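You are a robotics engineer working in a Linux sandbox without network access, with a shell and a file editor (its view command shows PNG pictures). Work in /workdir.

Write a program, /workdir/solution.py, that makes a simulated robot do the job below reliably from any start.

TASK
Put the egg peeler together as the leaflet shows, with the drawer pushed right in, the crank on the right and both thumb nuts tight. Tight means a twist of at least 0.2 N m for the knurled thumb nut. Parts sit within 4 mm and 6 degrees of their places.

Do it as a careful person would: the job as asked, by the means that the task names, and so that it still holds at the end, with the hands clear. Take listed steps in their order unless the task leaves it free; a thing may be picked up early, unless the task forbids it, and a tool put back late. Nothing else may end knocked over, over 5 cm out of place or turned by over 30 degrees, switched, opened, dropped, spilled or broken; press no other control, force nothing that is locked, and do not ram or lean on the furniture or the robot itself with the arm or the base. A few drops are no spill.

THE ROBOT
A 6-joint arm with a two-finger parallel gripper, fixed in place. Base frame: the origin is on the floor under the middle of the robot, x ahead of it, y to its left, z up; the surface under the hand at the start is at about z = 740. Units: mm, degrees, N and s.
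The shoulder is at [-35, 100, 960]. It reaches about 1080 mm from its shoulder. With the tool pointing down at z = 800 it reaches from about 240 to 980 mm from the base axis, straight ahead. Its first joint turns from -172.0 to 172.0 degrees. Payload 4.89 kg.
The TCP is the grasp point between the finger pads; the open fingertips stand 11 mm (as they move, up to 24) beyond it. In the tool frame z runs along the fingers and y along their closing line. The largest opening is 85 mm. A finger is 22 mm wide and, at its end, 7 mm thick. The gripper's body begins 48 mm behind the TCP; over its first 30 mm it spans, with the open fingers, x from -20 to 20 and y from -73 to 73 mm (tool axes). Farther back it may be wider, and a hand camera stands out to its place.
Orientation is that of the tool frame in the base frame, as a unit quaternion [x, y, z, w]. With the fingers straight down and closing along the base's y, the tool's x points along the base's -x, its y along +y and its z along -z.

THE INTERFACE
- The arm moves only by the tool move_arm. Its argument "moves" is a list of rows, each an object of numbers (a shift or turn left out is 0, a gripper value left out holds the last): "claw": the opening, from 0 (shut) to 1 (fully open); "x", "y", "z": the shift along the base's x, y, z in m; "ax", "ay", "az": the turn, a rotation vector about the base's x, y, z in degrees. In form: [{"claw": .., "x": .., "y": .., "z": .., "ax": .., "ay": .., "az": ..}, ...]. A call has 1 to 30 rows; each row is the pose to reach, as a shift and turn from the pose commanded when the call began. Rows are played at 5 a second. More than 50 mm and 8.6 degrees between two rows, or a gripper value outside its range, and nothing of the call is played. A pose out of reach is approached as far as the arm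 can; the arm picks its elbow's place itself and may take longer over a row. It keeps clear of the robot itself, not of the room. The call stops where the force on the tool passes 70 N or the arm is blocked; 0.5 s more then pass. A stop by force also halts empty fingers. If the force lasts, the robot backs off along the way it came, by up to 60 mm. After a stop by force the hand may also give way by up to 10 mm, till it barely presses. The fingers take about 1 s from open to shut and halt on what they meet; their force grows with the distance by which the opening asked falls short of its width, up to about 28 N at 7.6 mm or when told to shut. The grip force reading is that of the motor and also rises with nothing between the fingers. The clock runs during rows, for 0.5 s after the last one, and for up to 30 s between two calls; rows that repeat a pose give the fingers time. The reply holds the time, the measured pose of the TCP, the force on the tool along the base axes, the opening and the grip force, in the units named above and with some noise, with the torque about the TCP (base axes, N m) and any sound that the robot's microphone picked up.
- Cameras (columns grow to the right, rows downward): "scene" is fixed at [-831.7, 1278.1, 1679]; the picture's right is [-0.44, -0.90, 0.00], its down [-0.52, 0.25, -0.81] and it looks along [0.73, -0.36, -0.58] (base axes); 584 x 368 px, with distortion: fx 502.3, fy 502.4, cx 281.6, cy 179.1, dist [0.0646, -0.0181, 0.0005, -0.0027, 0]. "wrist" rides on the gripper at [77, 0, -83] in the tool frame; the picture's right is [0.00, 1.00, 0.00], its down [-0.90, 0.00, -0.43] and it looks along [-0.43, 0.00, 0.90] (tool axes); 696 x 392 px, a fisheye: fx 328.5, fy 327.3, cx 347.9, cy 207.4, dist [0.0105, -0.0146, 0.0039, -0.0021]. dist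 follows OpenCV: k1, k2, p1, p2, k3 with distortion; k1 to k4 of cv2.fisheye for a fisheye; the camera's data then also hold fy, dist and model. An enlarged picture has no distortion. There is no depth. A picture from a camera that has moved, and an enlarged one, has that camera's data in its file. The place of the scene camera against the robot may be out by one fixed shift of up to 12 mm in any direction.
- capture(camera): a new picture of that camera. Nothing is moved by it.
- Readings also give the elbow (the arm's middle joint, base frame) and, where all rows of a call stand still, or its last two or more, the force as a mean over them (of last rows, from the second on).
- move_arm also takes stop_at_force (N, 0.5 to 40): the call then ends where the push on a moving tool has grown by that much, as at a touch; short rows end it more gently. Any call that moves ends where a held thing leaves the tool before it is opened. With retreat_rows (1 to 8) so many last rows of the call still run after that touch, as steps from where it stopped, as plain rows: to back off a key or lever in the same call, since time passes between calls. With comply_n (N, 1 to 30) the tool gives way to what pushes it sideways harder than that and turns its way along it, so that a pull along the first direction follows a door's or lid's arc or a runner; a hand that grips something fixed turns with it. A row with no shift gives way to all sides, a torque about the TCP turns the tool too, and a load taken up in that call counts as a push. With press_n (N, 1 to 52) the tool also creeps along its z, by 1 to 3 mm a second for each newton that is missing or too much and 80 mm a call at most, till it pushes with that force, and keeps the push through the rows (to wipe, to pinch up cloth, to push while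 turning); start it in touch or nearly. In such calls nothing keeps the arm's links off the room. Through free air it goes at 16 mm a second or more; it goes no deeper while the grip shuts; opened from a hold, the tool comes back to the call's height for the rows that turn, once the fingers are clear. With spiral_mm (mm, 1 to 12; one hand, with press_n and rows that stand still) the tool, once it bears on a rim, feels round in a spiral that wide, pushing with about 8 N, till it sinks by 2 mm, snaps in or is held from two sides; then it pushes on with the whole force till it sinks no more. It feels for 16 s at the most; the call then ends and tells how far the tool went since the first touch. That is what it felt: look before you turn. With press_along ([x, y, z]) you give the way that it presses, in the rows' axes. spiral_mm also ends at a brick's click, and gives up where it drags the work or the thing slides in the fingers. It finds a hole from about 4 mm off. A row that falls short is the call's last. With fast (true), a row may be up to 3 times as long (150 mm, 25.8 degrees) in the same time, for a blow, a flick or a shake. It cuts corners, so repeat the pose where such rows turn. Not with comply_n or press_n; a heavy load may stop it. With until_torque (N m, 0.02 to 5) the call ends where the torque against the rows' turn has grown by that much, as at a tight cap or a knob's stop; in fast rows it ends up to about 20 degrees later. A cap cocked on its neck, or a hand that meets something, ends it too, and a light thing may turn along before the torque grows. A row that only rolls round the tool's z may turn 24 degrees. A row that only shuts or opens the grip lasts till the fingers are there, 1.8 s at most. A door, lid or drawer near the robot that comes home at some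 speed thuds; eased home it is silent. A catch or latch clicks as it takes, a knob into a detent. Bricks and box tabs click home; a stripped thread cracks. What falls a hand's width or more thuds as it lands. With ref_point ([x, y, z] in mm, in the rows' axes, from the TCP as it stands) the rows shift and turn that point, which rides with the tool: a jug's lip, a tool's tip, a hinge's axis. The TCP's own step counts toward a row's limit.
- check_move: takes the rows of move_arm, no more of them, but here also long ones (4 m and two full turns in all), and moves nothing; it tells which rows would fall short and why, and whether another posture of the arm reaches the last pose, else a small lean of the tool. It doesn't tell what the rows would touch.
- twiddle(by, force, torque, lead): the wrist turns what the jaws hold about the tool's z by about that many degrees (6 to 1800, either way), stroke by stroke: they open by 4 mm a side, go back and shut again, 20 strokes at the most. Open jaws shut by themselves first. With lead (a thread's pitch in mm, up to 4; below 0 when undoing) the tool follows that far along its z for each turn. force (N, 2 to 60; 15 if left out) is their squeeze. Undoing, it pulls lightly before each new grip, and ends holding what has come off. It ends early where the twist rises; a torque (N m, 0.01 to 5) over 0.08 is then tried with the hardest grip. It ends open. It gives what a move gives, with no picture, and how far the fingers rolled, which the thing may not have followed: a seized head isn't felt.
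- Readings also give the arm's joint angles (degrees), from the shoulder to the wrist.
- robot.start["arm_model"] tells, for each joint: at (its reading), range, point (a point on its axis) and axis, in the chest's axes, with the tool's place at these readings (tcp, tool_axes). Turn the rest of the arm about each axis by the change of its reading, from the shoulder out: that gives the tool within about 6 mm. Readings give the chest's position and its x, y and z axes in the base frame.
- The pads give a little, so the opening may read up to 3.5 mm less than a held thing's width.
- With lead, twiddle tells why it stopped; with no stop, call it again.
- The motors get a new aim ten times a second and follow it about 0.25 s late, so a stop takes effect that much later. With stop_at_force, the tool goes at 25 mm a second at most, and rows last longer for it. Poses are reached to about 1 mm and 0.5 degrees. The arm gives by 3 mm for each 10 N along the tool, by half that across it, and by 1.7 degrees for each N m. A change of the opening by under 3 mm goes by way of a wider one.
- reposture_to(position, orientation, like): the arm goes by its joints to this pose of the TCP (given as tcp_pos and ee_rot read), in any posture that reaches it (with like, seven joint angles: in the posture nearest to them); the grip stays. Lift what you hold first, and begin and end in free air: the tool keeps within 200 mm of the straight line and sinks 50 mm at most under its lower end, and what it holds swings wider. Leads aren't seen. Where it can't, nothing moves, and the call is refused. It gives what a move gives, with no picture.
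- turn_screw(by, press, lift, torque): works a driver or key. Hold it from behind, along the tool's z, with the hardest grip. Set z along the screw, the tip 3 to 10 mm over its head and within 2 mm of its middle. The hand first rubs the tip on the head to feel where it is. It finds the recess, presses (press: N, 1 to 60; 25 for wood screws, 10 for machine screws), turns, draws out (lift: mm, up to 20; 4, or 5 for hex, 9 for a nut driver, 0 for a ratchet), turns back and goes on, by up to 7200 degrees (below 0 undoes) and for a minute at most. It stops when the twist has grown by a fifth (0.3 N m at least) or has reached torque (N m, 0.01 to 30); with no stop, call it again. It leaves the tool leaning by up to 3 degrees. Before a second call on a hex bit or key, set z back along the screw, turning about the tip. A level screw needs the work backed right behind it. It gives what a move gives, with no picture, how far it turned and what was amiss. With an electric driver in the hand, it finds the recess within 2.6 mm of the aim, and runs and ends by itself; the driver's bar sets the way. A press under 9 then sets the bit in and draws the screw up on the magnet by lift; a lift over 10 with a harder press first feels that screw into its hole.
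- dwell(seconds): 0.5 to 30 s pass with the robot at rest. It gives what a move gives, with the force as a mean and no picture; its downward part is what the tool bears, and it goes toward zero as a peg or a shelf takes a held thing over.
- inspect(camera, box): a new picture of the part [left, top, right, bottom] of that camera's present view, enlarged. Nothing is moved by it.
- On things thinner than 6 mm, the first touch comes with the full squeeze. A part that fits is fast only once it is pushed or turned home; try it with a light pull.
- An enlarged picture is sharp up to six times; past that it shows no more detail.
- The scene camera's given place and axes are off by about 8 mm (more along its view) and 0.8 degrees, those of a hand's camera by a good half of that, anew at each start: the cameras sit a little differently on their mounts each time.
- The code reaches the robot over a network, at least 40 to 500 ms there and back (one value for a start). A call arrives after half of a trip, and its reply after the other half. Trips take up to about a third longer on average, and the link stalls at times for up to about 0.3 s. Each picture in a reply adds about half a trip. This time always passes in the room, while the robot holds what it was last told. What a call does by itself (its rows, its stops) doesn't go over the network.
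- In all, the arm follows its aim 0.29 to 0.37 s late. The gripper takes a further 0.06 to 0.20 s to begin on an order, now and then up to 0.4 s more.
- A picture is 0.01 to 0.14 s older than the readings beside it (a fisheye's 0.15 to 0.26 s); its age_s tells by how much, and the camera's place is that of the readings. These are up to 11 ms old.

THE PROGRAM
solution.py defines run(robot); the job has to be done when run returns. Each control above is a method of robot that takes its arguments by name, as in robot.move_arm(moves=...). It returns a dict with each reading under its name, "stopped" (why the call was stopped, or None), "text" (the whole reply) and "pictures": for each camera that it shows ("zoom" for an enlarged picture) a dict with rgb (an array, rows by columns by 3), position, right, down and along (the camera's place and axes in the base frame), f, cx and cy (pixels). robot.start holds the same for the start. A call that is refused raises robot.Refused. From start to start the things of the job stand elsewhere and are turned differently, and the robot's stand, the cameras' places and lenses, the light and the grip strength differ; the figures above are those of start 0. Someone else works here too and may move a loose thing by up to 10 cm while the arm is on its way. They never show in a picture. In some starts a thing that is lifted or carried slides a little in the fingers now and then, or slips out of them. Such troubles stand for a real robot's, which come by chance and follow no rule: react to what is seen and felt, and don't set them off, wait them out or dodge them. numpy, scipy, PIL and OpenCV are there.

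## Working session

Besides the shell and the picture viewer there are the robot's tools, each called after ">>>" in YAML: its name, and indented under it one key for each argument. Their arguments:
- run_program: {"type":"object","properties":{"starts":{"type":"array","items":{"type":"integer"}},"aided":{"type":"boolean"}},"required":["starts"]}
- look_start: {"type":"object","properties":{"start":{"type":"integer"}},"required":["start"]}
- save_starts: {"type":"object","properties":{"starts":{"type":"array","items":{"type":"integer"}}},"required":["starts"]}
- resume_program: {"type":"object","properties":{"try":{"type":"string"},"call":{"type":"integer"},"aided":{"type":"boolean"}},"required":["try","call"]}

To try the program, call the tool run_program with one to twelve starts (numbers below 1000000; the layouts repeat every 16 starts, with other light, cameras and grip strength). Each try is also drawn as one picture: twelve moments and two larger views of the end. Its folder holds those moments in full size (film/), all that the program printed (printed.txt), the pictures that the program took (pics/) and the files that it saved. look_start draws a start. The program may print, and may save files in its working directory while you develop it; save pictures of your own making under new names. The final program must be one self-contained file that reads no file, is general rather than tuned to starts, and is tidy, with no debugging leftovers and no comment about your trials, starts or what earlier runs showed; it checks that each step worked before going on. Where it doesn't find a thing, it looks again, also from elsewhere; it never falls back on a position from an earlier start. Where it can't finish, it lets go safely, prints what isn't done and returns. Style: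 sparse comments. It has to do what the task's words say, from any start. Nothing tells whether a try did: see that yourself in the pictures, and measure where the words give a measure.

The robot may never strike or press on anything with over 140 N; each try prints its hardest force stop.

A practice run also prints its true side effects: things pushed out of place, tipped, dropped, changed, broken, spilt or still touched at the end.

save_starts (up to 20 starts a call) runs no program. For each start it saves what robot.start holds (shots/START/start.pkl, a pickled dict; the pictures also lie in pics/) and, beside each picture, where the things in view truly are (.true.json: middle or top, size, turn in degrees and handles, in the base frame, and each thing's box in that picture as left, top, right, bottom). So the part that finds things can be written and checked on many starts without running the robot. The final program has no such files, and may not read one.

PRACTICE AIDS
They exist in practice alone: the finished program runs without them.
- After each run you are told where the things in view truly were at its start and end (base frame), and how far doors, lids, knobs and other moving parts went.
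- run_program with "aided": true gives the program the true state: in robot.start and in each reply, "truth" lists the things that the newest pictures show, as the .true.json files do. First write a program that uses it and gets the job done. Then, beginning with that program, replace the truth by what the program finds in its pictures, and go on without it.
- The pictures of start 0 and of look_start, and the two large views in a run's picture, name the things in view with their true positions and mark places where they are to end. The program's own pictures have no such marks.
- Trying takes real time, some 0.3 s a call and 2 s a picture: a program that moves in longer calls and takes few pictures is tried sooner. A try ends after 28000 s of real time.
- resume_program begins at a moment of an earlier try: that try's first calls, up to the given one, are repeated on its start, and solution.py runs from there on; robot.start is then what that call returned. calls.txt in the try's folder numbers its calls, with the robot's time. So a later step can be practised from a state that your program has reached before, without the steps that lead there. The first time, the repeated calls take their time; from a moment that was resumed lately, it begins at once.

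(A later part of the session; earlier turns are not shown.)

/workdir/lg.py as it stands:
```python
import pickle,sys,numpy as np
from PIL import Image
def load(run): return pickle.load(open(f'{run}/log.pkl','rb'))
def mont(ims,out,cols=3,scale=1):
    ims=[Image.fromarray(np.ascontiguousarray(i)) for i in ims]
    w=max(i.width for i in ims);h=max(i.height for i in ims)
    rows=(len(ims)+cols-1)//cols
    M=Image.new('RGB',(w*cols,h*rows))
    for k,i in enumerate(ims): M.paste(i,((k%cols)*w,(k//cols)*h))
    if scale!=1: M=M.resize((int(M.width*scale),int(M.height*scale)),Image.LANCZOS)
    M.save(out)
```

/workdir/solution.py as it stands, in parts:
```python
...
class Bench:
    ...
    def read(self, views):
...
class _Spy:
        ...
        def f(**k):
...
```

```bash
cd /workdir && cat src/j_*.py x/devlog.py x/drops.py dev.py ed.py
```

```text
# ---------------------------------------------------------------- the leaflet's steps

BAR_TOP, NUT_LOOSE, FUNNEL_SEAT = WALL_TOP + 16, STUD_TOP - 8.8, WALL_TOP + 73.5
BAR_PLAY, TIGHT, ATTEMPTS = 0.6, 0.3, 7


def on_its_way(shape, T, home):
    """Whether a part at T is at home, or only has to be pushed or screwed there."""
    if shape is DRAWER:
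        home = pose(y=np.clip(T[1, 3], -115, 0)) @ home
    if shape is NUT:
        home = raised(home, np.clip(T[2, 3] - BAR_TOP, 0, 7))
    return min(deviation(shape, T @ symmetry, home) for symmetry in SYMMETRIES[shape]) < 4


class Job:
    def __init__(self, robot):
        self.arm = Arm(robot)
        self.bench = Bench(self.arm)
        self.hand = Hand(self.bench)

    def put_aside(self, part, frames, limit=12.0):
        """Moves a part to a free place; returns whether there is one."""
        transfer = Transfer(self.bench, part, self.bench.free_places(part, frames), 40)
        note('aside', part.shape.name, transfer.cost)  #dev
        if transfer.cost > limit:
            return False
        self.hand.pick(transfer)
        self.hand.set_down(transfer.target)
        part.fallen = lean(part.T) > 45 or part.T is not transfer.target
        return True

    def turn_frame(self, path):
        """Turns the frame along the start of the path, with the open fingers astride a panel like a spanner."""
        arm, bench, sense = self.arm, self.bench, path[0][0]
        frames = [bench.F] + [F for _, F in itertools.takewhile(lambda step: step[0] == sense, path[:10])]
        points, options = bench.obstacles(FRAME), []
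        for side, yaw in itertools.product((-1, 1), (90, -90)):
            slack, tight = (tool((0, side * 63, 90), yaw - sense * angle) for angle in (30, 14))
            first, room, count = arm.unwound(frames[0] @ slack)[3], 25.0, 0
            for F in frames:
                poses = F @ slack, F @ tight, raised(F @ slack, 60)
                room = min(room, clearance(F @ slack, MAX_GAP, points, bench.table))
                if room < 2 or not all(arm.reaches(T) and abs(arm.unwound(T)[3] - first) < 150 for T in poses):
                    break
                count += 1
                options.append((count + 0.1 * room + 0.5 * (side * yaw > 0), count, slack, tight))
        options = [option for option in options if option[1] > 1]
        if not options:
            raise Trouble('the frame cannot be turned')
        _, count, slack, tight = max(options, key=lambda option: option[0])
        note('turn', sense, count - 1, len(path), tool_angles(slack), slack[:3, 3])  #dev
        arm.travel(raised(bench.F @ slack, 60), self.hand.cruise(), gap=MAX_GAP)
        if arm.move(bench.F @ slack, step=5, stop_at_force=6):
            raise Trouble('the fingers met the frame')
        arm.go(*(F @ tight for F in frames[:count]), step=8, turn=2.5)
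        end = frames[count - 1]
        arm.go(end @ slack, turn=4)
        arm.go(raised(end @ slack, 60), step=15)
        if not bench.follow_frame(end):
            raise Trouble('the frame is not where it was turned to')

    def make_room(self):
        for _ in range(16):
            plan = FramePlan(self.bench)
            note('plan', plan.cost, [int(s) for s, _ in plan.path], [p.shape.name for p in plan.aside])  #dev
            if plan.aside and not plan.aside[0].stubborn:
                if not self.put_aside(plan.aside[0], [self.bench.F, *(F for _, F in plan.path)]):
                    plan.aside[0].stubborn = 30.0
            elif plan.path:
                self.turn_frame(plan.path)
            else:
                return

    def ease(self, transfer, plan):
        """Moves the part to a handier place, or a part that is in its way; returns whether anything was moved."""
        bench, part = self.bench, transfer.part
        if part.fallen and part.shape in (DRAWER, NUT) and self.put_aside(part, [bench.F]):
            return True
        if transfer.cost < (8 if part.fallen else 4):
            return False
        loose, options = bench.loose, []
        for other in loose if part.fallen else ():
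            if other.shape is not part.shape:
                bench.loose = [p for p in loose if p is not other]
                options.append((plan().cost, other))
        bench.loose = loose
        cost, other = min(options, key=lambda option: option[0], default=(np.inf, None))
        if cost < transfer.cost - 3 and self.put_aside(other, [bench.F]):
            return True
        return part.shape in MOVING_COST and self.put_aside(part, [bench.F], min(transfer.cost - 2.5, 12))

    def take(self, shape, seats, lift, grips=None):
        """Picks up the handiest part of that shape; seats are (pose in the frame, cost). Returns the seat."""
        bench = self.bench
        targets = [(bench.F @ seat, cost) for seat, cost in seats]

        def plan():
            return min((Transfer(bench, part, targets, lift, grips) for part in bench.of(shape)), key=lambda t: t.cost)
        transfer = plan()
        for _ in range(3 if transfer.part.fallen else 1):
            if not self.ease(transfer, plan):
                break
            transfer = plan()
        if transfer.cost > (60 if transfer.part.fallen else 1000):
            raise Trouble(f'the {shape.name} is out of reach')
        note('take', shape.name, transfer.cost, tool_angles(transfer.source @ transfer.grip.T), tool_angles(transfer.target @ transfer.grip.T))  #dev
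        self.hand.pick(transfer)
        return inv(bench.F) @ transfer.target

    def insert(self, seat, entry, tip=(0, 0, 0), tolerance=0.15):
        for _ in range(3):
            self.hand.present(seat, entry + 70)
            if self.hand.lower(self.bench.F @ seat, entry, tip, tolerance):
                return
        raise Trouble(f'the {self.hand.held.shape.name} does not go in')

    def drawer(self, home):
        self.make_room()
        arm, bench, hand = self.arm, self.bench, self.hand
        seat = self.take(DRAWER, [(pose(0, -130, 3) @ home, 0)], 60)

        def at(y, z):
            return bench.F @ pose(0, y, FLOOR + z) @ inv(hand.held.T)
        points, gap = bench.obstacles(), hand.held.grip.width + RELEASE_PLAY
        for height in (3.3, 4.5, 2.2):
            hand.present(seat, 110)
            y = next((y for y in range(-40, -90, -2) if clearance(at(y, 0), gap, points, 0) > 4), -62)
            arm.go(arm.within_reach(at(-134, 110)), at(-134, 60), rest=0)
            stopped = arm.move(at(-134, height), step=5, stop_at_force=5) or arm.move(at(y, height), step=4, stop_at_force=5)
            note('drawer in', y, bool(stopped), untwist(inv(bench.F) @ arm.T @ hand.held.T), arm.force)  #dev
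            if (inv(bench.F) @ arm.T @ hand.held.T)[1, 3] > y - 12:
                break
            arm.go(raised(at(-134, 0), arm.aim[2, 3] - at(0, 0)[2, 3]), step=10)
        else:
            raise Trouble('the shell drawer does not go in')
        arm.move(raised(arm.aim, -height - 1), step=1, stop_at_force=2)
        hand.held = None
        arm.grip(gap)
        arm.move(raised(arm.aim, 30), step=10, stop_at_force=6)
        arm.go(bench.F @ pose(0, -25) @ inv(bench.F) @ raised(arm.aim, 20))
        return pose(0, y - 12, FLOOR)

    def push_drawer(self, left):
        arm, y = self.arm, left[1, 3]

        def pusher(y, z=0):
            return self.bench.F @ tool((0, y - 92, 8 + z), 90, 10) @ pose(z=-tip_length(0))
        arm.travel(pusher(y - 12, 60), self.hand.cruise(), gap=0)
        if arm.move(pusher(y - 12), step=5, stop_at_force=5):
            raise Trouble('the fingers met something before the drawer')
        for force in (5, 7, 9):
            if (inv(pusher(0)) @ arm.T)[0, 3] > 6:
                arm.move(pusher(-5), step=4, stop_at_force=force + 1, rest=0)
            arm.move(pusher(4), step=0.8, stop_at_force=force)
            note('drawer pushed', untwist(inv(pusher(0)) @ arm.T), arm.force)  #dev
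            if (inv(pusher(0)) @ arm.T)[0, 3] < 1.5:
                break
        arm.go(self.bench.F @ pose(0, -15) @ inv(self.bench.F) @ arm.aim, step=15)
        arm.go(arm.within_reach(self.bench.F @ pose(0, -15, 70) @ inv(self.bench.F) @ arm.aim), step=15)

    def roller(self, home):
        seats = [(raised(home, dz) @ flip, 0.05 * dz) for dz in (0, 14, 17, 20, 23) for flip in FLIPS]
        seat = self.take(ROLLER, seats, 70)
        self.insert(seat, WALL_TOP + 3.8 - seat[2, 3])
        self.hand.let_go()
        return home

    def spiral(self, home):
        seat = self.take(SPIRAL, [(home @ pose(roll=roll), 0) for roll in range(-120, 121, 10)], 50)
        self.insert(seat, WALL_TOP - SPIRAL_SLOT)
        self.hand.let_go()
        return home

    def bar(self, home):
        """Both bars go against the same side of their posts, which keeps their holes as far apart as the pipe's legs."""
        seat = self.take(BAR, [(pose(-BAR_PLAY) @ home @ flip, 0) for flip in FLIPS], 50)
        self.insert(seat, STUD_TOP - WALL_TOP, apply(inv(seat), seat[:3, 3] - POST_Y * Y), 0.2)
        self.hand.nudge(3.5 * X, 3)
        note('nudged', untwist(inv(self.bench.F) @ self.arm.T @ self.hand.held.T @ inv(seat))[:3], self.arm.force)  #dev
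        self.hand.let_go()
        return home

    def nut(self, home):
        loose = raised(home, NUT_LOOSE - BAR_TOP)
        seat = self.take(NUT, [(loose @ turn, 0) for turn in ALL_ROUND], 30, GRIPS[NUT][:1])
        self.insert(seat, STUD_TOP - NUT_LOOSE, tolerance=1.0)
        self.hand.let_go()
        return loose

    def tighten(self, left):
        arm, bench, grip = self.arm, self.bench, GRIPS[NUT][0]
        level, gap = np.clip(left[2, 3], BAR_TOP, NUT_LOOSE), grip.width + RELEASE_PLAY
        nut = Part(NUT, bench.F @ pose(np.sign(left[0, 3]) * POST_X, -POST_Y, level))
        transfer = Transfer(bench, nut, [(nut.T @ turn, 0) for turn in ALL_ROUND], 30, [grip])
        if transfer.cost == np.inf:
            raise Trouble('the thumb nut is out of reach')
        start = transfer.target @ grip.T
        self.hand.travel(raised(start, 30), gap=gap)
        if arm.move(start, step=4, stop_at_force=5):
            raise Trouble('the fingers met the thumb nut')
        for _ in range(6):
            reply = arm.call('twiddle', by=1800, torque=TIGHT, lead=1.0, force=20)
            arm.lose_aim()
            note('twiddle', untwist(inv(start) @ arm.T)[:3], lean(arm.T), reply['text'].split('chest axes')[1][50:])  #dev
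            if reply['stopped']:
                break
            level = max(BAR_TOP, level - reply['fingers rolled'] / 400)
            arm.go(raised(start, level - (inv(bench.F) @ nut.T)[2, 3]), gap=gap, free=True)
        arm.grip(gap + RELEASE_PLAY)
        arm.go(arm.within_reach(raised(arm.aim, 50)), step=20)
        if 'torque asked for' not in (reply['stopped'] or ''):
            raise Trouble(f'the thumb nut is not tight: {reply["stopped"]}')

    def guard(self, home):
        """A guard held across its height is only started in its slots, tilted to keep the wrist off the table."""
        starts = [(raised(home, dz) @ pose(roll=-5), 0.1 * dz - 1.5) for dz in (18, 20, 22)]
        seat = self.take(GUARD, [(T @ flip, cost) for T, cost in [(home, 0), *starts] for flip in FLIPS], 80)
        self.insert(seat, WALL_TOP - seat[2, 3])
        self.hand.let_go()
        return home

    def pipe(self, home):
        seat = self.take(PIPE, [(home @ flip, 0) for flip in FLIPS], 50)
        self.insert(seat, BAR_TOP - WALL_TOP, tolerance=0.12)
        short = (inv(self.bench.F @ home) @ self.arm.T @ self.hand.held.T)[2, 3]
        if short > 2:
            self.hand.nudge(-(short + 4) * Z, 15)
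        self.hand.let_go()
        return home

    def funnel(self, home):
        """The pipe may lean in its holes; it is stood upright by the funnel."""
        off = apply(dict(self.bench.fitted)[PIPE], HUB_TOP * Z)[1]
        seat = self.take(FUNNEL, [(pose(y=off) @ home @ turn, 0) for turn in ALL_ROUND], 35)
        self.insert(seat, WALL_TOP + HUB_TOP - FUNNEL_SEAT, tolerance=1.0)
        if abs(off) > 1.5:
            self.hand.nudge(-off * Y, 4)
        self.hand.let_go()
        return home

    def withdraw(self):
        """Puts back what is held, or notes where it was lost, and takes the empty hand up."""
        arm, hand = self.arm, self.hand
        arm.lose_aim()
        if hand.held and hand.pinches(hand.held.grip.width):
            hand.set_down(hand.held.part.T)
        elif hand.held:
            self.bench.astray.append(Part(hand.held.shape, arm.T @ hand.held.T, True))
            hand.held = None
        if arm.reading['finger_force'] > 5 and arm.gap > 1.5:
            arm.grip(arm.gap + RELEASE_PLAY)
        arm.move(arm.within_reach(arm.aim @ pose(z=-70)), step=15, stop_at_force=15)
        if lean(arm.aim) > STEEP:
            hand.travel(upright(raised(arm.aim, max(0.0, hand.cruise() - arm.aim[2, 3]))))

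    def steps(self):
        """Each step's name, part, seat, and the ways to place the part and to finish."""
        return [('drawer', DRAWER, pose(0, 0.2, FLOOR), self.drawer, self.push_drawer),
                ('front roller', ROLLER, pose(0, -ROLLER_Y, ROLLER_SLOT + 3.8), self.roller),
                ('back roller', ROLLER, pose(0, ROLLER_Y, ROLLER_SLOT + 3.8), self.roller),
                ('feed spiral', SPIRAL, pose(0, SPIRAL_Y, SPIRAL_SLOT + 3.5, roll=90), self.spiral),
                ('left bar', BAR, pose(BAR_PLAY - POST_X, 0, WALL_TOP, 90), self.bar),
                ('right bar', BAR, pose(BAR_PLAY + POST_X, 0, WALL_TOP, 90), self.bar),
                ('left nut', NUT, pose(-POST_X, -POST_Y, BAR_TOP), self.nut, self.tighten),
                ('right nut', NUT, pose(POST_X, -POST_Y, BAR_TOP), self.nut, self.tighten),
                ('splash guard', GUARD, pose(0, GUARD_Y, GUARD_SEAT), self.guard),
                ('spray pipe', PIPE, pose(BAR_PLAY, 0, WALL_TOP), self.pipe),
                ('funnel', FUNNEL, pose(BAR_PLAY, 0, FUNNEL_SEAT), self.funnel)]

    def persist(self, name, shape, home, place, finish=None):
        """Does a step; after any trouble it looks anew and goes on from what it finds. Returns whether it worked."""
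        bench, left = self.bench, None
        for attempt in range(ATTEMPTS):
            try:
                if attempt:
                    self.withdraw()
                if not bench.calibrated:
                    bench.survey(set(bench.missing))
                elif attempt or not bench.of(shape):
                    bench.survey({shape})
                note('STEP', name)  #dev
                for part in bench.of(shape):
                    if on_its_way(shape, inv(bench.F) @ part.T, home):
                        bench.loose.remove(part)
                        left = inv(bench.F) @ part.T
                if left is None or not bench.lost(shape):
                    left = None
                    if not bench.of(shape):
                        print(f'{name}: the part is not to be seen')
                        return False
                    left = place(home)
                if finish:
                    finish(left)
                seat = self.hand.confirm(shape, home)
                bench.book(shape, seat if shape is PIPE else home)
                return True
            except (Trouble, ValueError, cv2.error) as trouble:
                note('TROUBLE', trouble, '' if isinstance(trouble, Trouble) else traceback.format_exc())  #dev
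                print(f'{name}: {trouble}')
                if left is not None and not any(part.shape is shape for part in bench.astray):
                    bench.astray.append(Part(shape, bench.F @ left, True))
        return False


def run(robot):
    job = Job(robot)
    steps = job.steps()
    while steps and job.persist(*steps[0]):
        steps.pop(0)
    for _ in range(3):
        try:
            job.withdraw()
            break
        except Trouble as trouble:
            print(trouble)
    print('Not done: ' + ', '.join(step[0] for step in steps) if steps else 'The egg peeler is put together.')


# ---- development log
import pickle, time, traceback
np.set_printoptions(precision=2, suppress=True, linewidth=200)
_log, _state = [], dict(calls=0, t=0, truth={})
_file = open('log.txt', 'w')


def _fmt(a):
    if isinstance(a, Fit):
        return f'<{a.support:.2f} n{a.count}>'
    if isinstance(a, float):
        return f'{a:.2f}'
    return str(a).replace('\n', ' | ')


def note(*a, view=None, draw=(), others=()):
    tag = ''
    if view is not None:
        k = len(_log)
        tag = f' #{k}'
        def plain(items):
            return [(s.part.shape.name, T @ s.local) if isinstance(s, Held) else (s.name, T) for s, T in items]
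        _log.append(dict(name=a[0], jpg=cv2.imencode('.jpg', view.rgb, [1, 96])[1], draw=plain(draw), others=plain(others),
                         view={n: v for n, v in vars(view).items() if n not in ('rgb', 'tones')}, truth=dict(_state['truth'])))
    _file.write(f"{_state['calls']:4d} {_state['t']:6.1f} " + ' '.join(map(_fmt, a)) + tag + '\n')
    _file.flush()


class _Spy:
    def __init__(s, robot):
        s.robot, s.Refused, s.start = robot, robot.Refused, robot.start

    def __getattr__(s, n):
        def f(**k):
            r = getattr(s.robot, n)(**k)
            _state['calls'] += 1
            _state['t'] = r.get('t', _state['t'])
            if 'truth' in r and n in ('capture', 'inspect'):
                _state['truth'] = {(t['name'], i): t for i, t in enumerate(r['truth'])}
            for key in r:
                if 'sound' in key or 'heard' in key:
                    note('SOUND', r[key])
            if r.get('stopped') and 'as much as was asked' not in r['stopped']:
                note('STOPPED', r['stopped'])
            return r
        return f


_run = run


def run(robot):
    try:
        _run(_Spy(robot))
    except Exception:
        note('CRASH', traceback.format_exc())
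        print(traceback.format_exc()[-300:])
    pickle.dump(_log, open('log.pkl', 'wb'))


def run(robot):
    spy = _Spy(robot)
    out = dict(drops=[], close=[])
    def pack(v):
        return dict(jpg=cv2.imencode('.jpg', v.rgb, [1, 96])[1], view={n: x for n, x in vars(v).items() if n not in ('rgb', 'tones')}, truth=list(_state['truth'].values()))
    try:
        job = Job(spy)
        arm, bench, hand = job.arm, job.bench, job.hand
        bench.survey(set(bench.missing))
        out['before'] = [(s.name, T) for s, T in bench.loose]
        rng = np.random.default_rng(int(abs(bench.F[0, 3]) * 1000))
        order = [FUNNEL, NUT, NUT, BAR, BAR, GUARD, PIPE, SPIRAL, ROLLER, ROLLER]
        away = rng.random() < 0.6
        for shape in order:
            try:
                if not bench.of(shape) or shape is PIPE and not away:
                    continue
                part = bench.of(shape)[0]
                t = Transfer(bench, part, [(part.T, 0)], 40)
                if t.cost > 10:
                    continue
                hand.pick(t)
                if shape is GUARD and away:
                    P = bench.free_places(part, [bench.F])[0][0]
                    arm.travel(arm.within_reach(raised(P @ inv(hand.held.T), 60)), hand.cruise())
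                    step = np.zeros(3)
                else:
                    h = rng.uniform(0, 1.3) * (hand.cruise() - arm.aim[2, 3])
                    step = np.array([0, 0, 25.0])
                    if h > hand.cruise() - arm.aim[2, 3]:
                        h = hand.cruise() - arm.aim[2, 3]
                        step = 20 * unit((bench.F - arm.aim)[:3, 3] * [1, 1, 0])
                    arm.go(arm.within_reach(raised(arm.aim, max(h - 40, 1))), rest=0)
                where = arm.aim @ hand.held.T
                hand.held = None
                arm.play([pose(*(k * step)) @ arm.aim for k in (1, 2, 3, 3)], t.grip.width + 8)
            except Trouble as e:
                note('TROUBLE', e)
                hand.held = None
                arm.lose_aim()
                if part in bench.loose:
                    bench.loose.remove(part)
                    arm.move(raised(arm.aim, 60))
                    continue
            out['drops'].append((shape.name, where))
            note('dropped', shape.name, where[:3, 3])
        out['tour'] = [pack(v) for v in bench.tour()]
        for name, where in out['drops']:
            centre, views = np.r_[where[:2, 3], bench.table + 15], []
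            for turn, pitch in ((-80, -5), (0, -25), (80, -5)):
                T = arm.viewpoint(centre, 280, arm.outward(centre) + turn, pitch, bench.top + 40)
                if T is not None:
                    arm.travel(T, bench.top + 60, gap=6, rest=2)
                    views.append(pack(arm.look(whole=True)))
            out['close'].append(views)
        out.update(F=bench.F, shoulder=arm.shoulder, middle=bench.middle, start={k: v for k, v in robot.start.items() if k != 'truth'}, mount=arm.mount)
    except Exception:
        note('CRASH', traceback.format_exc())
        print(traceback.format_exc()[-300:])
    pickle.dump(out, open('drops.pkl', 'wb'))
import glob,pickle,sys,json,time
src=''.join(open(f).read() for f in sorted(glob.glob('/workdir/src/[a-z]_*.py')))
exec(compile(src,'/workdir/src_all.py','exec'),globals())
open('/workdir/src_all.py','w').write(src)
from lg import load,mont
def xview(l,mount=np.eye(4)):
    r=l[2]; H=np.eye(4); H[:3,:3]=Rotation.from_quat(r['ee_rot']).as_matrix(); H[:3,3]=r['tcp_pos']
    return View(l[1],H,r['finger_gap'],mount)
def draw(view,items,others=(),scale=1,im=None):
    im=cv2.resize(view.rgb,None,fx=scale,fy=scale,interpolation=cv2.INTER_CUBIC) if im is None else im
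    for shape,T in items:
        p=Probes(shape,T,view,2,others)
        if not p.count: continue
        off,good=p.offsets(np.maximum(.4*p.scale,.7))
        for uv,o,g,s in zip(p.uv,off,good,p.scale):
            c=(0,255,0) if g>.4 and abs(o)<max(.6*s,1) else (255,0,0)
            cv2.circle(im,tuple(int(round(x*16)) for x in (uv+.5)*scale-.5),16,c,-1,cv2.LINE_AA,4)
    return im
np.set_printoptions(precision=2,suppress=True,linewidth=170)
def note(*a,**k): pass
SH={s.name:s for s in (FRAME,*KINDS)}
def lview(e):
    v=View.__new__(View); v.__dict__.update(e['view']); v.rgb=cv2.imdecode(e['jpg'],1); v.tones=np.log(cv2.GaussianBlur(v.rgb.astype(np.float32),(0,0),0.9)+25); return v
def items(l): return [(SH[n],T) for n,T in l]
def show(run,ks,out='v/a.png',cols=3,scale=1,marks=True):
    L=load(glob.glob('runs/'+run)[-1])
    mont([draw(lview(L[k]),items(L[k]['draw']) if marks else [],items(L[k]['others'])) for k in ks],out,cols,scale)
KEY={'shell drawer':'drawer','rubber roller':'rubber roller','feed spiral':'spiral','bearing bar':'bar','thumb nut':'nut','splash guard':'guard','spray pipe':'pipe','water funnel':'water funnel','frame':'frame'}
def truth_of(e,i=0):
    n,T=e['draw'][i]
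    c=[t for t in e['truth'].values() if KEY[n] in t['name']]
    return min(c,key=lambda t:norm(t['centre']-T[:3,3])) if c else None
MID={'shell drawer':(0,-11,17),'rubber roller':(0,0,0),'feed spiral':(25,-19.5,0),'bearing bar':(0,0,8),'thumb nut':(0,0,7.5),'splash guard':(0,0,37.5),'spray pipe':(0,0,44.5),'water funnel':(0,0,33),'frame':(0,0,77.5)}
def sub(f,*pairs):
    f='/workdir/src/'+f
    s=open(f).read()
    for a,b in zip(pairs[::2],pairs[1::2]):
        assert s.count(a)==1,(f,a,s.count(a))
        s=s.replace(a,b)
    open(f,'w').write(s)
def between(f,a,b,new):
    f='/workdir/src/'+f
    s=open(f).read()
    assert s.count(a)==1,(f,a,s.count(a))
    i=s.index(a); j=len(s) if b is None else s.index(b,i+1)
    open(f,'w').write(s[:i]+new+s[j:])
```

```bash
cd /workdir && cat > lint.py <<'E'
import ast,builtins,sys,symtable
src=open(sys.argv[1] if len(sys.argv)>1 else 'solution.py').read()
top=symtable.symtable(src,'s','exec')
G={s.get_name() for s in top.get_symbols() if s.is_assigned() or s.is_imported() or s.is_namespace()}
used=set()
def walk(t):
    for s in t.get_symbols():
        n=s.get_name()
        if s.is_global() and s.is_referenced():
            used.add(n)
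            if n not in G and not hasattr(builtins,n): print('undefined',n,'in',t.get_name(),t.get_lineno())
        if t.get_type()=='function' and s.is_local() and s.is_assigned() and not s.is_referenced() and n!='_' and not any(n in [x.get_name() for x in c.get_symbols()] for c in t.get_children()):
            print('unused local',n,'in',t.get_name())
    for c in t.get_children(): walk(c)
for s in top.get_symbols():
    if s.is_referenced(): used.add(s.get_name())
walk(top)
print('unused globals',sorted(G-used))
tree=ast.parse(src)
attrs=[n for n in ast.walk(tree) if isinstance(n,ast.Attribute)]
loaded={n.attr for n in attrs if isinstance(n.ctx,ast.Load)}
stored={n.attr for n in attrs if isinstance(n.ctx,ast.Store)}
meths={f.name for c in ast.walk(tree) if isinstance(c,ast.ClassDef) for f in c.body if isinstance(f,ast.FunctionDef)}
print('unused attrs',sorted((stored|meths)-loaded))
own={n.attr for n in attrs if isinstance(n.value,ast.Name) and n.value.id in('self','arm','bench','hand','held','part','grip','transfer','fit','view','kind','grid','shape','plan','survey','job') or isinstance(n.value,ast.Attribute) and n.value.attr in ('arm','bench','hand','held','part','grip')}
print('unknown attrs',sorted(own-stored-meths))
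print('long lines',[i+1 for i,l in enumerate(src.split('\n')) if len(l)>120 and not l.endswith('#dev')])
E
python lint.py; cat t7.py | head -40
```

```text
unused local half in guesses
unused local rolls in seek
unused local height in screened
undefined self in top 1146
unused local covered in __init__
unused local middle in overlap
unused local touched in search
unused local k in genexpr
unused globals ['rolled', 'time']
unused attrs ['__getattr__', '__iter__', 'fits', 'sigma']
unknown attrs ['CELL', 'HALF', 'TURN', 'TURNS']
long lines [723, 768, 773, 777, 947, 1250, 1299, 1315, 1332, 1345, 1431, 1432, 1529, 1592, 1752, 1934, 1980, 2146, 2147]
from dev import *
class R: pass
def bench_of(s):
    d=pickle.load(open(f'v/sv{s}.pkl','rb')); r=R(); r.start=pickle.load(open(f'shots/{s%16}/start.pkl','rb'))
    arm=Arm(r); b=Bench(arm); b.F=d['F']; b.loose=[Part(SH[n],T) for n,T in d['parts']]; b.grid=Grid([d['mid']],620,3)
    log,_=load(f"runs/010_start{s}"); b.views=[xview(l,d['mount']) for l in log if l[0]=='survey']
    b.map_table(Survey(b.views,b.table,d['mid'])); b.truth=d['truth']; return b
def picture(b):
    G=b.grid; im=np.zeros((*G.size,3),np.uint8); im[b.open]=150; im[b.wood]=(200,120,40); im[b.unknown]=(90,0,90)
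    b.P=lambda p:cv2.convexHull(np.rint((p[:,:2]-G.low)/3).astype(np.int32)[:,::-1].copy())
    for sh,T in b.loose: cv2.polylines(im,[b.P(footprint(sh,T))],True,(0,255,0))
    cv2.polylines(im,[b.P(footprint(FRAME,b.F))],True,(0,200,255))
    for t in b.truth:
        if 'leaf' in t['name']: cv2.polylines(im,[b.P(apply(pose(*t['centre'],t['yaw']),rectangle((-210,210),(-96,96))))],True,(255,0,0))
    return im
SS=[32,33,34,35,36,37,40,42,43,45,46,47]
```

>>> run_program:
  starts: [80,85,86,87,89,90]

```text
start 80: the program ran to its end; ended at 995 s after 323 calls; force stops 0; side effects: none; picture: runs/018_start80/film.png
truly, at the start (base frame, mm): egg peeler frame middle [332.0, 825.0, 817.0], turned -172.0 degrees; shell drawer middle [149.0, 631.0, 757.0], turned -71.0 degrees; rubber roller middle [-31.0, 820.0, 761.0], turned 47.0 degrees; rubber roller middle [16.0, 776.0, 761.0], turned 47.0 degrees; feed spiral with crank middle [-72.0, 925.0, 752.0], turned 44.0 degrees; bearing bar middle [273.0, 522.0, 748.0], turned -50.0 degrees; bearing bar middle [307.0, 456.0, 748.0], turned 107.0 degrees; copper spray pipe middle [432.0, 404.0, 790.0], turned 57.0 degrees; water funnel middle [578.0, 619.0, 773.0], turned 8.0 degrees; splash guard middle [510.0, 355.0, 783.0], turned 57.0 degrees; knurled thumb nut middle [368.0, 620.0, 747.0], turned 16.0 degrees; knurled thumb nut middle [369.0, 522.0, 747.0], turned -46.0 degrees; roller rest middle [-7.0, 798.0, 749.0], turned -43.0 degrees
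truly, at the end (base frame, mm): egg peeler frame middle [255.0, 792.0, 817.0], turned -52.0 degrees; shell drawer middle [246.0, 786.0, 765.0], turned -52.0 degrees; rubber roller middle [268.0, 803.0, 825.0], turned 128.0 degrees; rubber roller middle [242.0, 783.0, 825.0], turned 128.0 degrees; feed spiral with crank middle [296.0, 795.0, 833.0], turned -52.0 degrees; bearing bar middle [187.0, 880.0, 873.0], turned -52.0 degrees; bearing bar middle [325.0, 704.0, 873.0], turned 128.0 degrees; copper spray pipe middle [255.0, 792.0, 909.0], turned 128.0 degrees; water funnel middle [256.0, 792.0, 971.0], turned 26.0 degrees; splash guard middle [223.0, 768.0, 873.0], turned 128.0 degrees; knurled thumb nut middle [281.0, 670.0, 888.0], turned -19.0 degrees; knurled thumb nut middle [143.0, 846.0, 888.0], turned -89.0 degrees
The egg peeler is put together.

start 85: the program ran to its end; ended at 1248 s after 374 calls; force stops 0; side effects: none; picture: runs/018_start85/film.png
truly, at the start (base frame, mm): egg peeler frame middle [309.0, 757.0, 817.0], turned -42.0 degrees; shell drawer middle [182.0, 612.0, 757.0], turned -44.0 degrees; rubber roller middle [123.0, 899.0, 761.0], turned 49.0 degrees; rubber roller middle [172.0, 858.0, 761.0], turned 49.0 degrees; feed spiral with crank middle [-56.0, 944.0, 752.0], turned 54.0 degrees; bearing bar middle [328.0, 454.0, 748.0], turned -44.0 degrees; bearing bar middle [279.0, 472.0, 748.0], turned -34.0 degrees; copper spray pipe middle [514.0, 467.0, 790.0], turned 37.0 degrees; water funnel middle [483.0, 671.0, 778.0], turned -58.0 degrees; splash guard middle [569.0, 394.0, 783.0], turned 37.0 degrees; knurled thumb nut middle [399.0, 572.0, 747.0], turned 104.0 degrees; knurled thumb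 nut middle [393.0, 462.0, 747.0], turned -46.0 degrees
truly, at the end (base frame, mm): egg peeler frame middle [326.0, 777.0, 817.0], turned -20.0 degrees; shell drawer middle [322.0, 767.0, 765.0], turned -20.0 degrees; rubber roller middle [321.0, 762.0, 825.0], turned -20.0 degrees; rubber roller middle [332.0, 793.0, 825.0], turned -20.0 degrees; feed spiral with crank middle [361.0, 810.0, 833.0], turned -20.0 degrees; bearing bar middle [222.0, 815.0, 873.0], turned -20.0 degrees; bearing bar middle [432.0, 738.0, 873.0], turned -20.0 degrees; copper spray pipe middle [327.0, 777.0, 910.0], turned 160.0 degrees; water funnel middle [327.0, 776.0, 971.0], turned -170.0 degrees; splash guard middle [314.0, 739.0, 873.0], turned -20.0 degrees; knurled thumb nut middle [202.0, 764.0, 888.0], turned 103.0 degrees; knurled thumb nut middle [412.0, 687.0, 888.0], turned -3.0 degrees
left bar: the fingers missed the bearing bar
The egg peeler is put together.

start 86: the program ran to its end; ended at 1609 s after 597 calls; force stops 0; side effects: none; picture: runs/018_start86/film.png
truly, at the start (base frame, mm): egg peeler frame middle [332.0, 728.0, 817.0], turned -89.0 degrees; shell drawer middle [48.0, 613.0, 757.0], turned 138.0 degrees; rubber roller middle [-54.0, 811.0, 761.0], turned 42.0 degrees; rubber roller middle [-11.0, 763.0, 761.0], turned 42.0 degrees; feed spiral with crank middle [-115.0, 912.0, 752.0], turned 33.0 degrees; bearing bar middle [237.0, 523.0, 748.0], turned -59.0 degrees; bearing bar middle [265.0, 419.0, 748.0], turned -36.0 degrees; copper spray pipe middle [449.0, 410.0, 790.0], turned 49.0 degrees; water funnel middle [440.0, 517.0, 778.0], turned -24.0 degrees; splash guard middle [518.0, 350.0, 783.0], turned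 49.0 degrees; knurled thumb nut middle [320.0, 498.0, 747.0], turned -38.0 degrees; knurled thumb nut middle [386.0, 434.0, 747.0], turned -64.0 degrees
truly, at the end (base frame, mm): egg peeler frame middle [332.0, 728.0, 817.0], turned -89.0 degrees; shell drawer middle [321.0, 728.0, 765.0], turned -89.0 degrees; rubber roller middle [348.0, 729.0, 825.0], turned 91.0 degrees; rubber roller middle [315.0, 729.0, 825.0], turned 91.0 degrees; feed spiral with crank middle [371.0, 706.0, 832.0], turned -89.0 degrees; bearing bar middle [334.0, 616.0, 873.0], turned -89.0 degrees; bearing bar middle [330.0, 840.0, 873.0], turned -89.0 degrees; copper spray pipe middle [332.0, 728.0, 909.0], turned 91.0 degrees; water funnel middle [332.0, 728.0, 971.0], turned -8.0 degrees; splash guard middle [292.0, 728.0, 873.0], turned 91.0 degrees; knurled thumb nut middle [275.0, 839.0, 888.0], turned -39.0 degrees; knurled thumb nut middle [279.0, 616.0, 888.0], turned -146.0 degrees
drawer: the fingers missed the shell drawer
right nut: the frame is not where it was
right nut: the frame is not where it was
right nut: the frame is not where it was
right nut: the frame is not where it was
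right nut: it slipped out of the fingers
The egg peeler is put together.

start 87: the program ran to its end; ended at 968 s after 316 calls; force stops 0; side effects: none; picture: runs/018_start87/film.png
truly, at the start (base frame, mm): egg peeler frame middle [301.0, 719.0, 817.0], turned -47.0 degrees; shell drawer middle [144.0, 581.0, 757.0], turned 24.0 degrees; rubber roller middle [7.0, 787.0, 761.0], turned 56.0 degrees; rubber roller middle [59.0, 751.0, 761.0], turned 56.0 degrees; feed spiral with crank middle [-98.0, 948.0, 752.0], turned 46.0 degrees; bearing bar middle [220.0, 440.0, 748.0], turned -64.0 degrees; bearing bar middle [296.0, 402.0, 748.0], turned -21.0 degrees; copper spray pipe middle [414.0, 371.0, 790.0], turned 52.0 degrees; water funnel middle [431.0, 580.0, 778.0], turned -37.0 degrees; splash guard middle [487.0, 314.0, 783.0], turned 52.0 degrees; knurled thumb nut middle [373.0, 515.0, 747.0], turned -108.0 degrees; knurled thumb nut middle [481.0, 650.0, 747.0], turned -12.0 degrees; funnel block middle [431.0, 580.0, 750.0], turned -37.0 degrees
truly, at the end (base frame, mm): egg peeler frame middle [299.0, 723.0, 817.0], turned -33.0 degrees; shell drawer middle [294.0, 713.0, 765.0], turned -33.0 degrees; rubber roller middle [307.0, 738.0, 825.0], turned 147.0 degrees; rubber roller middle [289.0, 709.0, 825.0], turned 147.0 degrees; feed spiral with crank middle [340.0, 743.0, 832.0], turned -33.0 degrees; bearing bar middle [394.0, 663.0, 873.0], turned -33.0 degrees; bearing bar middle [205.0, 783.0, 873.0], turned -33.0 degrees; copper spray pipe middle [299.0, 723.0, 909.0], turned 147.0 degrees; water funnel middle [299.0, 722.0, 971.0], turned -130.0 degrees; splash guard middle [277.0, 690.0, 873.0],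 turned 147.0 degrees; knurled thumb nut middle [175.0, 737.0, 888.0], turned -125.0 degrees; knurled thumb nut middle [363.0, 617.0, 888.0], turned 2.0 degrees
The egg peeler is put together.

start 89: the program ran to its end; ended at 1750 s after 552 calls; force stops 0; side effects: none; picture: runs/018_start89/film.png
truly, at the start (base frame, mm): egg peeler frame middle [315.0, 767.0, 817.0], turned -58.0 degrees; shell drawer middle [178.0, 632.0, 757.0], turned -51.0 degrees; rubber roller middle [64.0, 884.0, 761.0], turned 51.0 degrees; rubber roller middle [114.0, 844.0, 761.0], turned 51.0 degrees; feed spiral with crank middle [-57.0, 949.0, 752.0], turned 62.0 degrees; bearing bar middle [340.0, 447.0, 748.0], turned -40.0 degrees; bearing bar middle [411.0, 416.0, 748.0], turned -52.0 degrees; copper spray pipe middle [559.0, 477.0, 790.0], turned 42.0 degrees; water funnel middle [452.0, 639.0, 773.0], turned -26.0 degrees; splash guard middle [621.0, 409.0, 783.0], turned 42.0 degrees; knurled thumb nut middle [353.0, 544.0, 747.0], turned -125.0 degrees; knurled thumb nut middle [416.0, 532.0, 747.0], turned -80.0 degrees; drying stand middle [589.0, 444.0, 752.0], turned -48.0 degrees; funnel block middle [516.0, 587.0, 750.0], turned -45.0 degrees
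truly, at the end (base frame, mm): egg peeler frame middle [307.0, 775.0, 817.0], turned -29.0 degrees; shell drawer middle [303.0, 765.0, 765.0], turned -29.0 degrees; rubber roller middle [298.0, 761.0, 825.0], turned 151.0 degrees; rubber roller middle [315.0, 790.0, 825.0], turned 151.0 degrees; feed spiral with crank middle [352.0, 800.0, 833.0], turned -29.0 degrees; bearing bar middle [404.0, 721.0, 873.0], turned -29.0 degrees; bearing bar middle [208.0, 829.0, 873.0], turned -29.0 degrees; copper spray pipe middle [559.0, 477.0, 790.0], turned 42.0 degrees; water funnel middle [452.0, 639.0, 773.0], turned -26.0 degrees; splash guard middle [621.0, 409.0, 783.0], turned 42.0 degrees; knurled thumb nut middle [417.0, 557.0, 752.0], turned 146.0 degrees; knurled thumb nut middle [182.0, 782.0, 888.0], turned -92.0 degrees; funnel block middle [516.0, 587.0, 750.0], turned -45.0 degrees; drying stand middle [589.0, 444.0, 752.0], turned -48.0 degrees
feed spiral: it slipped out of the fingers
right nut: it slipped out of the fingers
right nut: the thumb nut is out of reach
right nut: the thumb nut is out of reach
right nut: the thumb nut is out of reach
right nut: the thumb nut is out of reach
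right nut: the fingers missed the thumb nut
right nut: the fingers missed the thumb nut
Not done: right nut, splash guard, spray pipe, funnel

start 90: the program ran to its end; ended at 1642 s after 518 calls; force stops 0; side effects: none; picture: runs/018_start90/film.png
truly, at the start (base frame, mm): egg peeler frame middle [450.0, 803.0, 817.0], turned -134.0 degrees; shell drawer middle [287.0, 645.0, 757.0], turned -47.0 degrees; rubber roller middle [73.0, 793.0, 761.0], turned 70.0 degrees; rubber roller middle [133.0, 770.0, 761.0], turned 70.0 degrees; feed spiral with crank middle [15.0, 941.0, 752.0], turned 57.0 degrees; bearing bar middle [245.0, 519.0, 748.0], turned 35.0 degrees; bearing bar middle [733.0, 385.0, 748.0], turned -63.0 degrees; copper spray pipe middle [603.0, 501.0, 790.0], turned 46.0 degrees; water funnel middle [563.0, 700.0, 773.0], turned 52.0 degrees; splash guard middle [669.0, 437.0, 783.0], turned 46.0 degrees; knurled thumb nut middle [490.0, 605.0, 747.0], turned 179.0 degrees; knurled thumb nut middle [458.0, 642.0, 747.0], turned 59.0 degrees
truly, at the end (base frame, mm): egg peeler frame middle [467.0, 733.0, 817.0], turned -67.0 degrees; shell drawer middle [457.0, 730.0, 765.0], turned -67.0 degrees; rubber roller middle [482.0, 739.0, 825.0], turned 113.0 degrees; rubber roller middle [453.0, 727.0, 825.0], turned 113.0 degrees; feed spiral with crank middle [509.0, 724.0, 833.0], turned -67.0 degrees; bearing bar middle [512.0, 630.0, 873.0], turned -67.0 degrees; bearing bar middle [423.0, 836.0, 873.0], turned -67.0 degrees; copper spray pipe middle [603.0, 501.0, 790.0], turned 46.0 degrees; water funnel middle [456.0, 463.0, 773.0], turned 7.0 degrees; splash guard middle [669.0, 437.0, 783.0],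 turned 46.0 degrees; knurled thumb nut middle [724.0, 671.0, 752.0], turned 158.0 degrees; knurled thumb nut middle [372.0, 814.0, 888.0], turned -95.0 degrees; blue tea mug middle [926.0, 573.0, 780.0], turned 75.0 degrees; drying stand middle [635.0, 470.0, 752.0], turned -44.0 degrees; funnel block middle [552.0, 551.0, 750.0], turned -45.0 degrees
right nut: it slipped out of the fingers
right nut: the thumb nut is out of reach
right nut: the thumb nut is out of reach
right nut: the thumb nut is out of reach
right nut: the thumb nut is out of reach
right nut: the thumb nut is out of reach
right nut: the thumb nut is out of reach
Not done: right nut, splash guard, spray pipe, funnel
```

```bash
cd /workdir; grep -n "" runs/018_start89/log.txt | sed -n '/STEP feed spiral/,$p' | cut -c1-220 | grep -v "  second\|  also" | awk 'NR<45 || /right nut/{p=1} {if(NR<45||f)print} /STEP right nut/{f=1}' | head -150
```

```text
53: 116  272.5 STEP feed spiral
54: 116  272.5 take feed spiral 1.58 [60.18  7.85 12.13] [-29.76   7.98   4.04]
55: 118  280.5 spot feed spiral <0.51 n439> [ 1.75 -0.19  0.   -0.47 -0.    0.32] #15
56: 120  285.5 descend None [-1.14  0.23  0.15 -0.02 -0.2   0.21] [-0.7 -0.6 -0.9]
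57: 121  287.5 grip 30.00 29.60 35.80 [-0.06 -0.18  0.32]
58: 122  290.1 lifted 30.00 [ 0.15 -0.14 -1.79] [ 0.02 -0.04 -0.03]
59: 123  292.6 STOPPED stopped in row 10: the held thing left the tool; the commanded pose is now the measured one
60: 123  292.6 TROUBLE it slipped out of the fingers 
61: 150  338.5 follow <0.87 n2335> [-0.07  0.09  0.   -0.    0.   -0.02]
62: 150  338.5 loose [('water funnel', [452.6, 638.9, 739.4, -0.0]), ('spray pipe', [559.9, 477.5, 745.4, 42.3]), ('splash guard', [622.2, 409.1, 745.4, 42.1]), ('bearing bar', [411.9, 415.9, 739.4, 37.6]), ('bearing bar
63: 150  338.5 seek wide feed spiral <0.54 n1414> 0.20 [-127.17  991.18  756.26] 8.88
64: 161  387.4 seek close feed spiral <0.47 n1930> 0.25 [-126.95  992.69  756.22] 7.30 #16
68: 161  387.4 STEP feed spiral
69: 161  387.4 take feed spiral 3.40 [50.64 22.6  18.14] [-30.99  23.94   4.38]
70: 164  405.8 spot feed spiral <0.54 n456> [-0.9 -0.2  0.  -0.1 -0.  -0.1] #20
71: 166  410.8 descend None [-1.88 -1.88  0.32  0.4  -0.04  0.15] [-0.5 -0.5  0.3]
72: 167  412.7 grip 30.30 29.60 35.90 [ 0.36 -0.32  0.32]
73: 168  415.3 lifted 30.30 [-0.04  0.18 -1.53] [ 0.05 -0.05  0.02]
74: 170  421.9 held feed spiral <0.54 n357> [ 0.31 -0.26 -0.03 -0.38  0.19  0.21] #21
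75: 170  421.9 frame <0.66 n438> [ 0.21 -0.05 -0.    0.    0.    0.05] #22
76: 174  430.9 sunk False [ 2.59 -0.7  20.19] [-0.12  0.09  0.16] [ 0.35  0.73 -0.02] [ 0.01 -0.05 -0.01]
77: 175  433.8 sunk False [ 0.47 -0.51 14.1 ] [-0.13  0.08  0.13] [0.   0.58 0.22] [ 0.   -0.02 -0.05]
78: 176  436.6 sunk False [ 0.55 -0.17  6.69] [-0.26  0.14  0.06] [-0.5  -1.48  0.43] [ 0.02 -0.04 -0.11]
79: 177  438.8 sunk False [-0.32  0.42  2.01] [-0.02  0.06  0.1 ] [-1.84 -0.16  5.31] [ 0.01 -0.02 -0.03]
80: 178  441.3 circled 1.30 False [0.03 0.25 1.98]
81: 179  442.9 sunk False [0.07 0.24 1.85] [0.16 0.26 0.17] [-0.18 -2.03 10.54] [-0.   -0.12 -0.02]
82: 180  444.2 circled 2.00 True [ 0.44 -0.2   2.24]
83: 181  445.5 sunk True [ 0.39 -0.1   2.19] [-0.12  0.09  0.16] [-0.2  0.7  2.5] [ 0.03 -0.09 -0.01]
84: 182  446.9 circled 2.70 True [ 1.92 -0.48  2.  ]
85: 183  448.0 sunk True [ 2.01 -0.47  1.97] [-0.81  0.08  0.29] [-0.7 -3.1  2.8] [ 0.1  -0.07 -0.02]
86: 189  458.5   settled <0.54 n744> <0.56 n748> [ -0.35   1.38   0.2  -27.81   0.06  -0.05]
87: 189  458.5 confirm feed spiral <0.54 n744> [ -0.45   1.26   0.21 -29.18   0.17  -0.14] 1.28 #23
89: 189  458.5 STEP left bar
90: 189  458.5 take bearing bar 0.41 [37.56 -0.03 -0.  ] [60.79 -0.    0.  ]
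91: 191  462.7 spot bearing bar <0.94 n180> [-0.1   0.44  0.    0.   -0.    0.08] #25
92: 193  467.7 descend None [-0.8  -0.35  2.3   0.07  0.11 -0.07] [ 0.4 -0.3 -0.4]
93: 194  469.7 grip 18.20 18 35.80 [0.09 0.13 0.09]
94: 195  472.2 lifted 18.20 [-0.19  0.19 -0.3 ] [ 0.02 -0.04 -0.01]
95: 197  476.4 held bearing bar <0.98 n157> [ 0.7  -0.1   0.02 -0.05 -0.08  0.03] #26
96: 197  476.4 frame <0.79 n746> [ 0.29  0.34 -0.   -0.    0.   -0.  ] #27
97: 200  481.1 sunk False [ 1.13 -1.2  36.64] [ 0.13  0.16 -0.15] [-0.4  -0.41  0.53] [0.04 0.01 0.  ]
98: 201  484.0 sunk False [ 0.04 -1.05 29.44] [ 0.13  0.16 -0.25] [-0.22  0.    0.89] [ 0.04 -0.01  0.03]
99: 202  485.3 sunk True [-0.67 -0.7  28.54] [ 0.13  0.16 -0.15] [ 0.2  0.1 -0.7] [ 0.04 -0.09  0.04]
100: 203  487.9 circled 1.30 False [ 0.   -1.26 28.09]
149: 271  767.4 take thumb nut 0.25 [45.  0.  0.] [60.79 -0.    0.  ]
150: 273  770.9 spot thumb nut <0.97 n105> [-0.33  0.25  0.    0.   -0.   -0.  ] #40
151: 275  775.7 descend None [ 0.27 -2.14  2.18  0.23  0.35  0.33] [0.5 1.  0.1]
152: 276  777.6 grip 24.40 24.60 36.20 [0.07 0.05 0.07]
153: 277  780.3 STOPPED stopped in row 9: the held thing left the tool; the commanded pose is now the measured one
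154: 277  780.3 TROUBLE it slipped out of the fingers 
155: 304  826.0 follow <0.79 n1336> [-0.36 -0.17  0.    0.    0.    0.08]
156: 304  826.0 loose [('water funnel', [452.5, 638.7, 739.4, -0.0]), ('spray pipe', [559.1, 477.2, 745.4, 42.2]), ('splash guard', [621.3, 409.1, 745.4, 42.2]), ('thumb nut', [386.7, 514.0, 739.4, -0.0])]
157: 304  826.0 seek wide thumb nut <0.78 n483> 0.29 [387.1  514.25 746.41] 2.01
158: 313  876.2 seek close thumb nut <0.85 n480> 0.42 [386.86 514.69 748.13] 1.96 #41
162: 313  876.2 STEP right nut
163: 313  876.2 aside thumb nut 4.85
164: 315  907.6 spot thumb nut <0.89 n126> [-0.55 -0.25  0.    0.   -0.    0.  ] #45
165: 317  912.6 descend None [-0.45 -0.26  1.45  0.11 -0.16 -0.1 ] [0.3 0.5 0. ]
166: 318  914.5 grip 24.70 24.60 35.70 [-0.03  0.06  0.18]
167: 319  917.1 lifted 24.70 [-0.01 -0.41 -0.32] [ 0.01 -0.02  0.02]
168: 321  922.1 held thumb nut <0.93 n69> [ 0.23 -0.01  0.04  0.15  0.81 -0.  ] #46
169: 325  932.4 sunk False [-0.78 -1.14 14.01] [ 0.01 -0.15 -0.14] [ 0.  -0.9  0.9] [ 0.03 -0.05  0.02]
170: 326  935.1 sunk False [-0.88  0.76  5.61] [ 0.01 -0.15 -0.14] [-0.47 -0.99 -0.14] [-0.01 -0.01 -0.03]
171: 327  937.7 sunk True [-0.75 -0.02  0.63] [-0.01 -0.29 -0.19] [-0.3 -1.3  0.6] [-0.03 -0.03  0.01]
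172: 329  941.0 aside thumb nut 51.68
173: 329  941.0 aside thumb nut 51.68
174: 329  941.0 TROUBLE the thumb nut is out of reach 
175: 357  990.3 follow <0.84 n1338> [-0.07 -0.14 -0.    0.    0.   -0.01]
176: 357  990.3 loose [('water funnel', [453.0, 638.9, 739.4, -0.0]), ('spray pipe', [560.2, 477.4, 745.4, 42.2]), ('splash guard', [622.6, 409.3, 745.4, 42.1]), ('thumb nut', [414.1, 547.9, 739.4, -0.0])]
177: 357  990.3 seek wide thumb nut <0.84 n405> 0.28 [414.85 549.29 750.92] 85.30
178: 366 1040.8 seek close thumb nut <0.53 n478> 0.12 [415.76 548.07 746.28] 79.76 #47
182: 375 1089.8 seek close thumb nut <0.79 n472> 0.32 [411.65 546.5  750.82] 88.19 #51
186: 375 1089.8 STEP right nut
187: 375 1089.8 aside thumb nut 38.52
188: 375 1089.8 aside thumb nut 38.52
189: 375 1089.8 TROUBLE the thumb nut is out of reach 
190: 402 1163.7 follow <0.83 n1436> [ 0.15  0.05  0.    0.    0.   -0.02]
191: 402 1163.7 loose [('water funnel', [452.2, 638.6, 739.4, -0.0]), ('spray pipe', [558.4, 476.5, 745.4, 42.3]), ('splash guard', [620.9, 408.9, 745.4, 42.4])]
192: 402 1163.7 seek wide thumb nut <0.77 n470> 0.28 [411.95 545.9  750.92] 84.68
193: 411 1214.4 seek close thumb nut <0.56 n454> 0.13 [418.09 546.6  746.  ] 86.66 #55
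197: 420 1262.3 seek close thumb nut <0.76 n473> 0.30 [411.74 546.58 751.16] 87.79 #59
201: 420 1262.3 STEP right nut
202: 420 1262.3 aside thumb nut 49.54
203: 420 1262.3 aside thumb nut 49.54
204: 420 1262.3 TROUBLE the thumb nut is out of reach 
205: 447 1336.9 follow <0.83 n1404> [0.05 0.01 0.   0.   0.   0.02]
206: 447 1336.9 loose [('water funnel', [452.4, 638.9, 739.4, -0.0]), ('spray pipe', [558.6, 477.0, 745.4, 42.2]), ('splash guard', [622.1, 409.3, 745.4, 42.2])]
207: 447 1336.9 seek wide thumb nut <0.75 n475> 0.27 [411.39 545.78 750.69] 88.00
208: 456 1387.5 seek close thumb nut <0.54 n476> 0.13 [416.43 547.71 747.42] 78.70 #63
212: 465 1432.8 seek close thumb nut <0.74 n462> 0.28 [411.69 546.52 751.16] 87.10 #67
216: 465 1432.8 STEP right nut
217: 465 1432.8 aside thumb nut 48.62
218: 465 1432.8 aside thumb nut 48.62
219: 465 1432.8 TROUBLE the thumb nut is out of reach 
220: 492 1509.3 follow <0.84 n1387> [-0.05  0.08  0.    0.    0.   -0.01]
221: 492 1509.3 loose [('water funnel', [452.7, 638.9, 739.4, -0.0]), ('spray pipe', [559.9, 477.4, 745.4, 42.3]), ('splash guard', [622.3, 409.1, 745.4, 42.2])]
222: 492 1509.3 seek wide thumb nut <0.79 n504> 0.31 [412.63 546.49 749.43] 84.24
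223: 501 1559.6 seek close thumb nut <0.55 n468> 0.14 [413.84 550.92 746.06] 62.20 #71
227: 501 1559.6 STEP right nut
228: 501 1559.6 aside thumb nut 6.21
229: 503 1592.0 spot thumb nut <0.57 n104> [-0.47  4.09 -0.    0.    0.   -2.21] #75
230: 505 1596.8 descend None [-0.71 -1.32 -4.21  0.31 -0.2  -0.02] [ 0.7 -0.8  0.5]
231: 506 1598.7 grip 15.20 24.60 35.80 [0.43 0.26 0.19]
232: 506 1598.7 TROUBLE the fingers missed the thumb nut 
233: 534 1647.7 follow <0.86 n1351> [-0.07 -0.09  0.    0.    0.    0.01]
234: 534 1647.7 loose [('water funnel', [452.7, 638.9, 739.4, -0.0]), ('spray pipe', [559.5, 477.2, 745.4, 42.2]), ('splash guard', [621.8, 409.5, 745.4, 42.2])]
235: 534 1647.7 seek wide thumb nut <0.78 n368> 0.22 [417.31 554.86 751.1 ] 86.98
236: 543 1698.3 seek close thumb nut <0.57 n481> 0.15 [415.27 556.   748.17] 63.45 #76
240: 543 1698.3 STEP right nut
241: 543 1698.3 aside thumb nut 2.93
242: 546 1734.3 spot thumb nut <0.43 n105> [ 2.94 -0.66  0.    0.   -0.   -0.58] #80
243: 548 1739.2 descend None [-0.81 -0.94  0.11  0.17 -0.26  0.13] [ 0.2  0.1 -0.2]
244: 549 1741.2 grip 15.10 24.60 36.10 [0.23 0.14 0.27]
245: 549 1741.2 TROUBLE the fingers missed the thumb nut 
```

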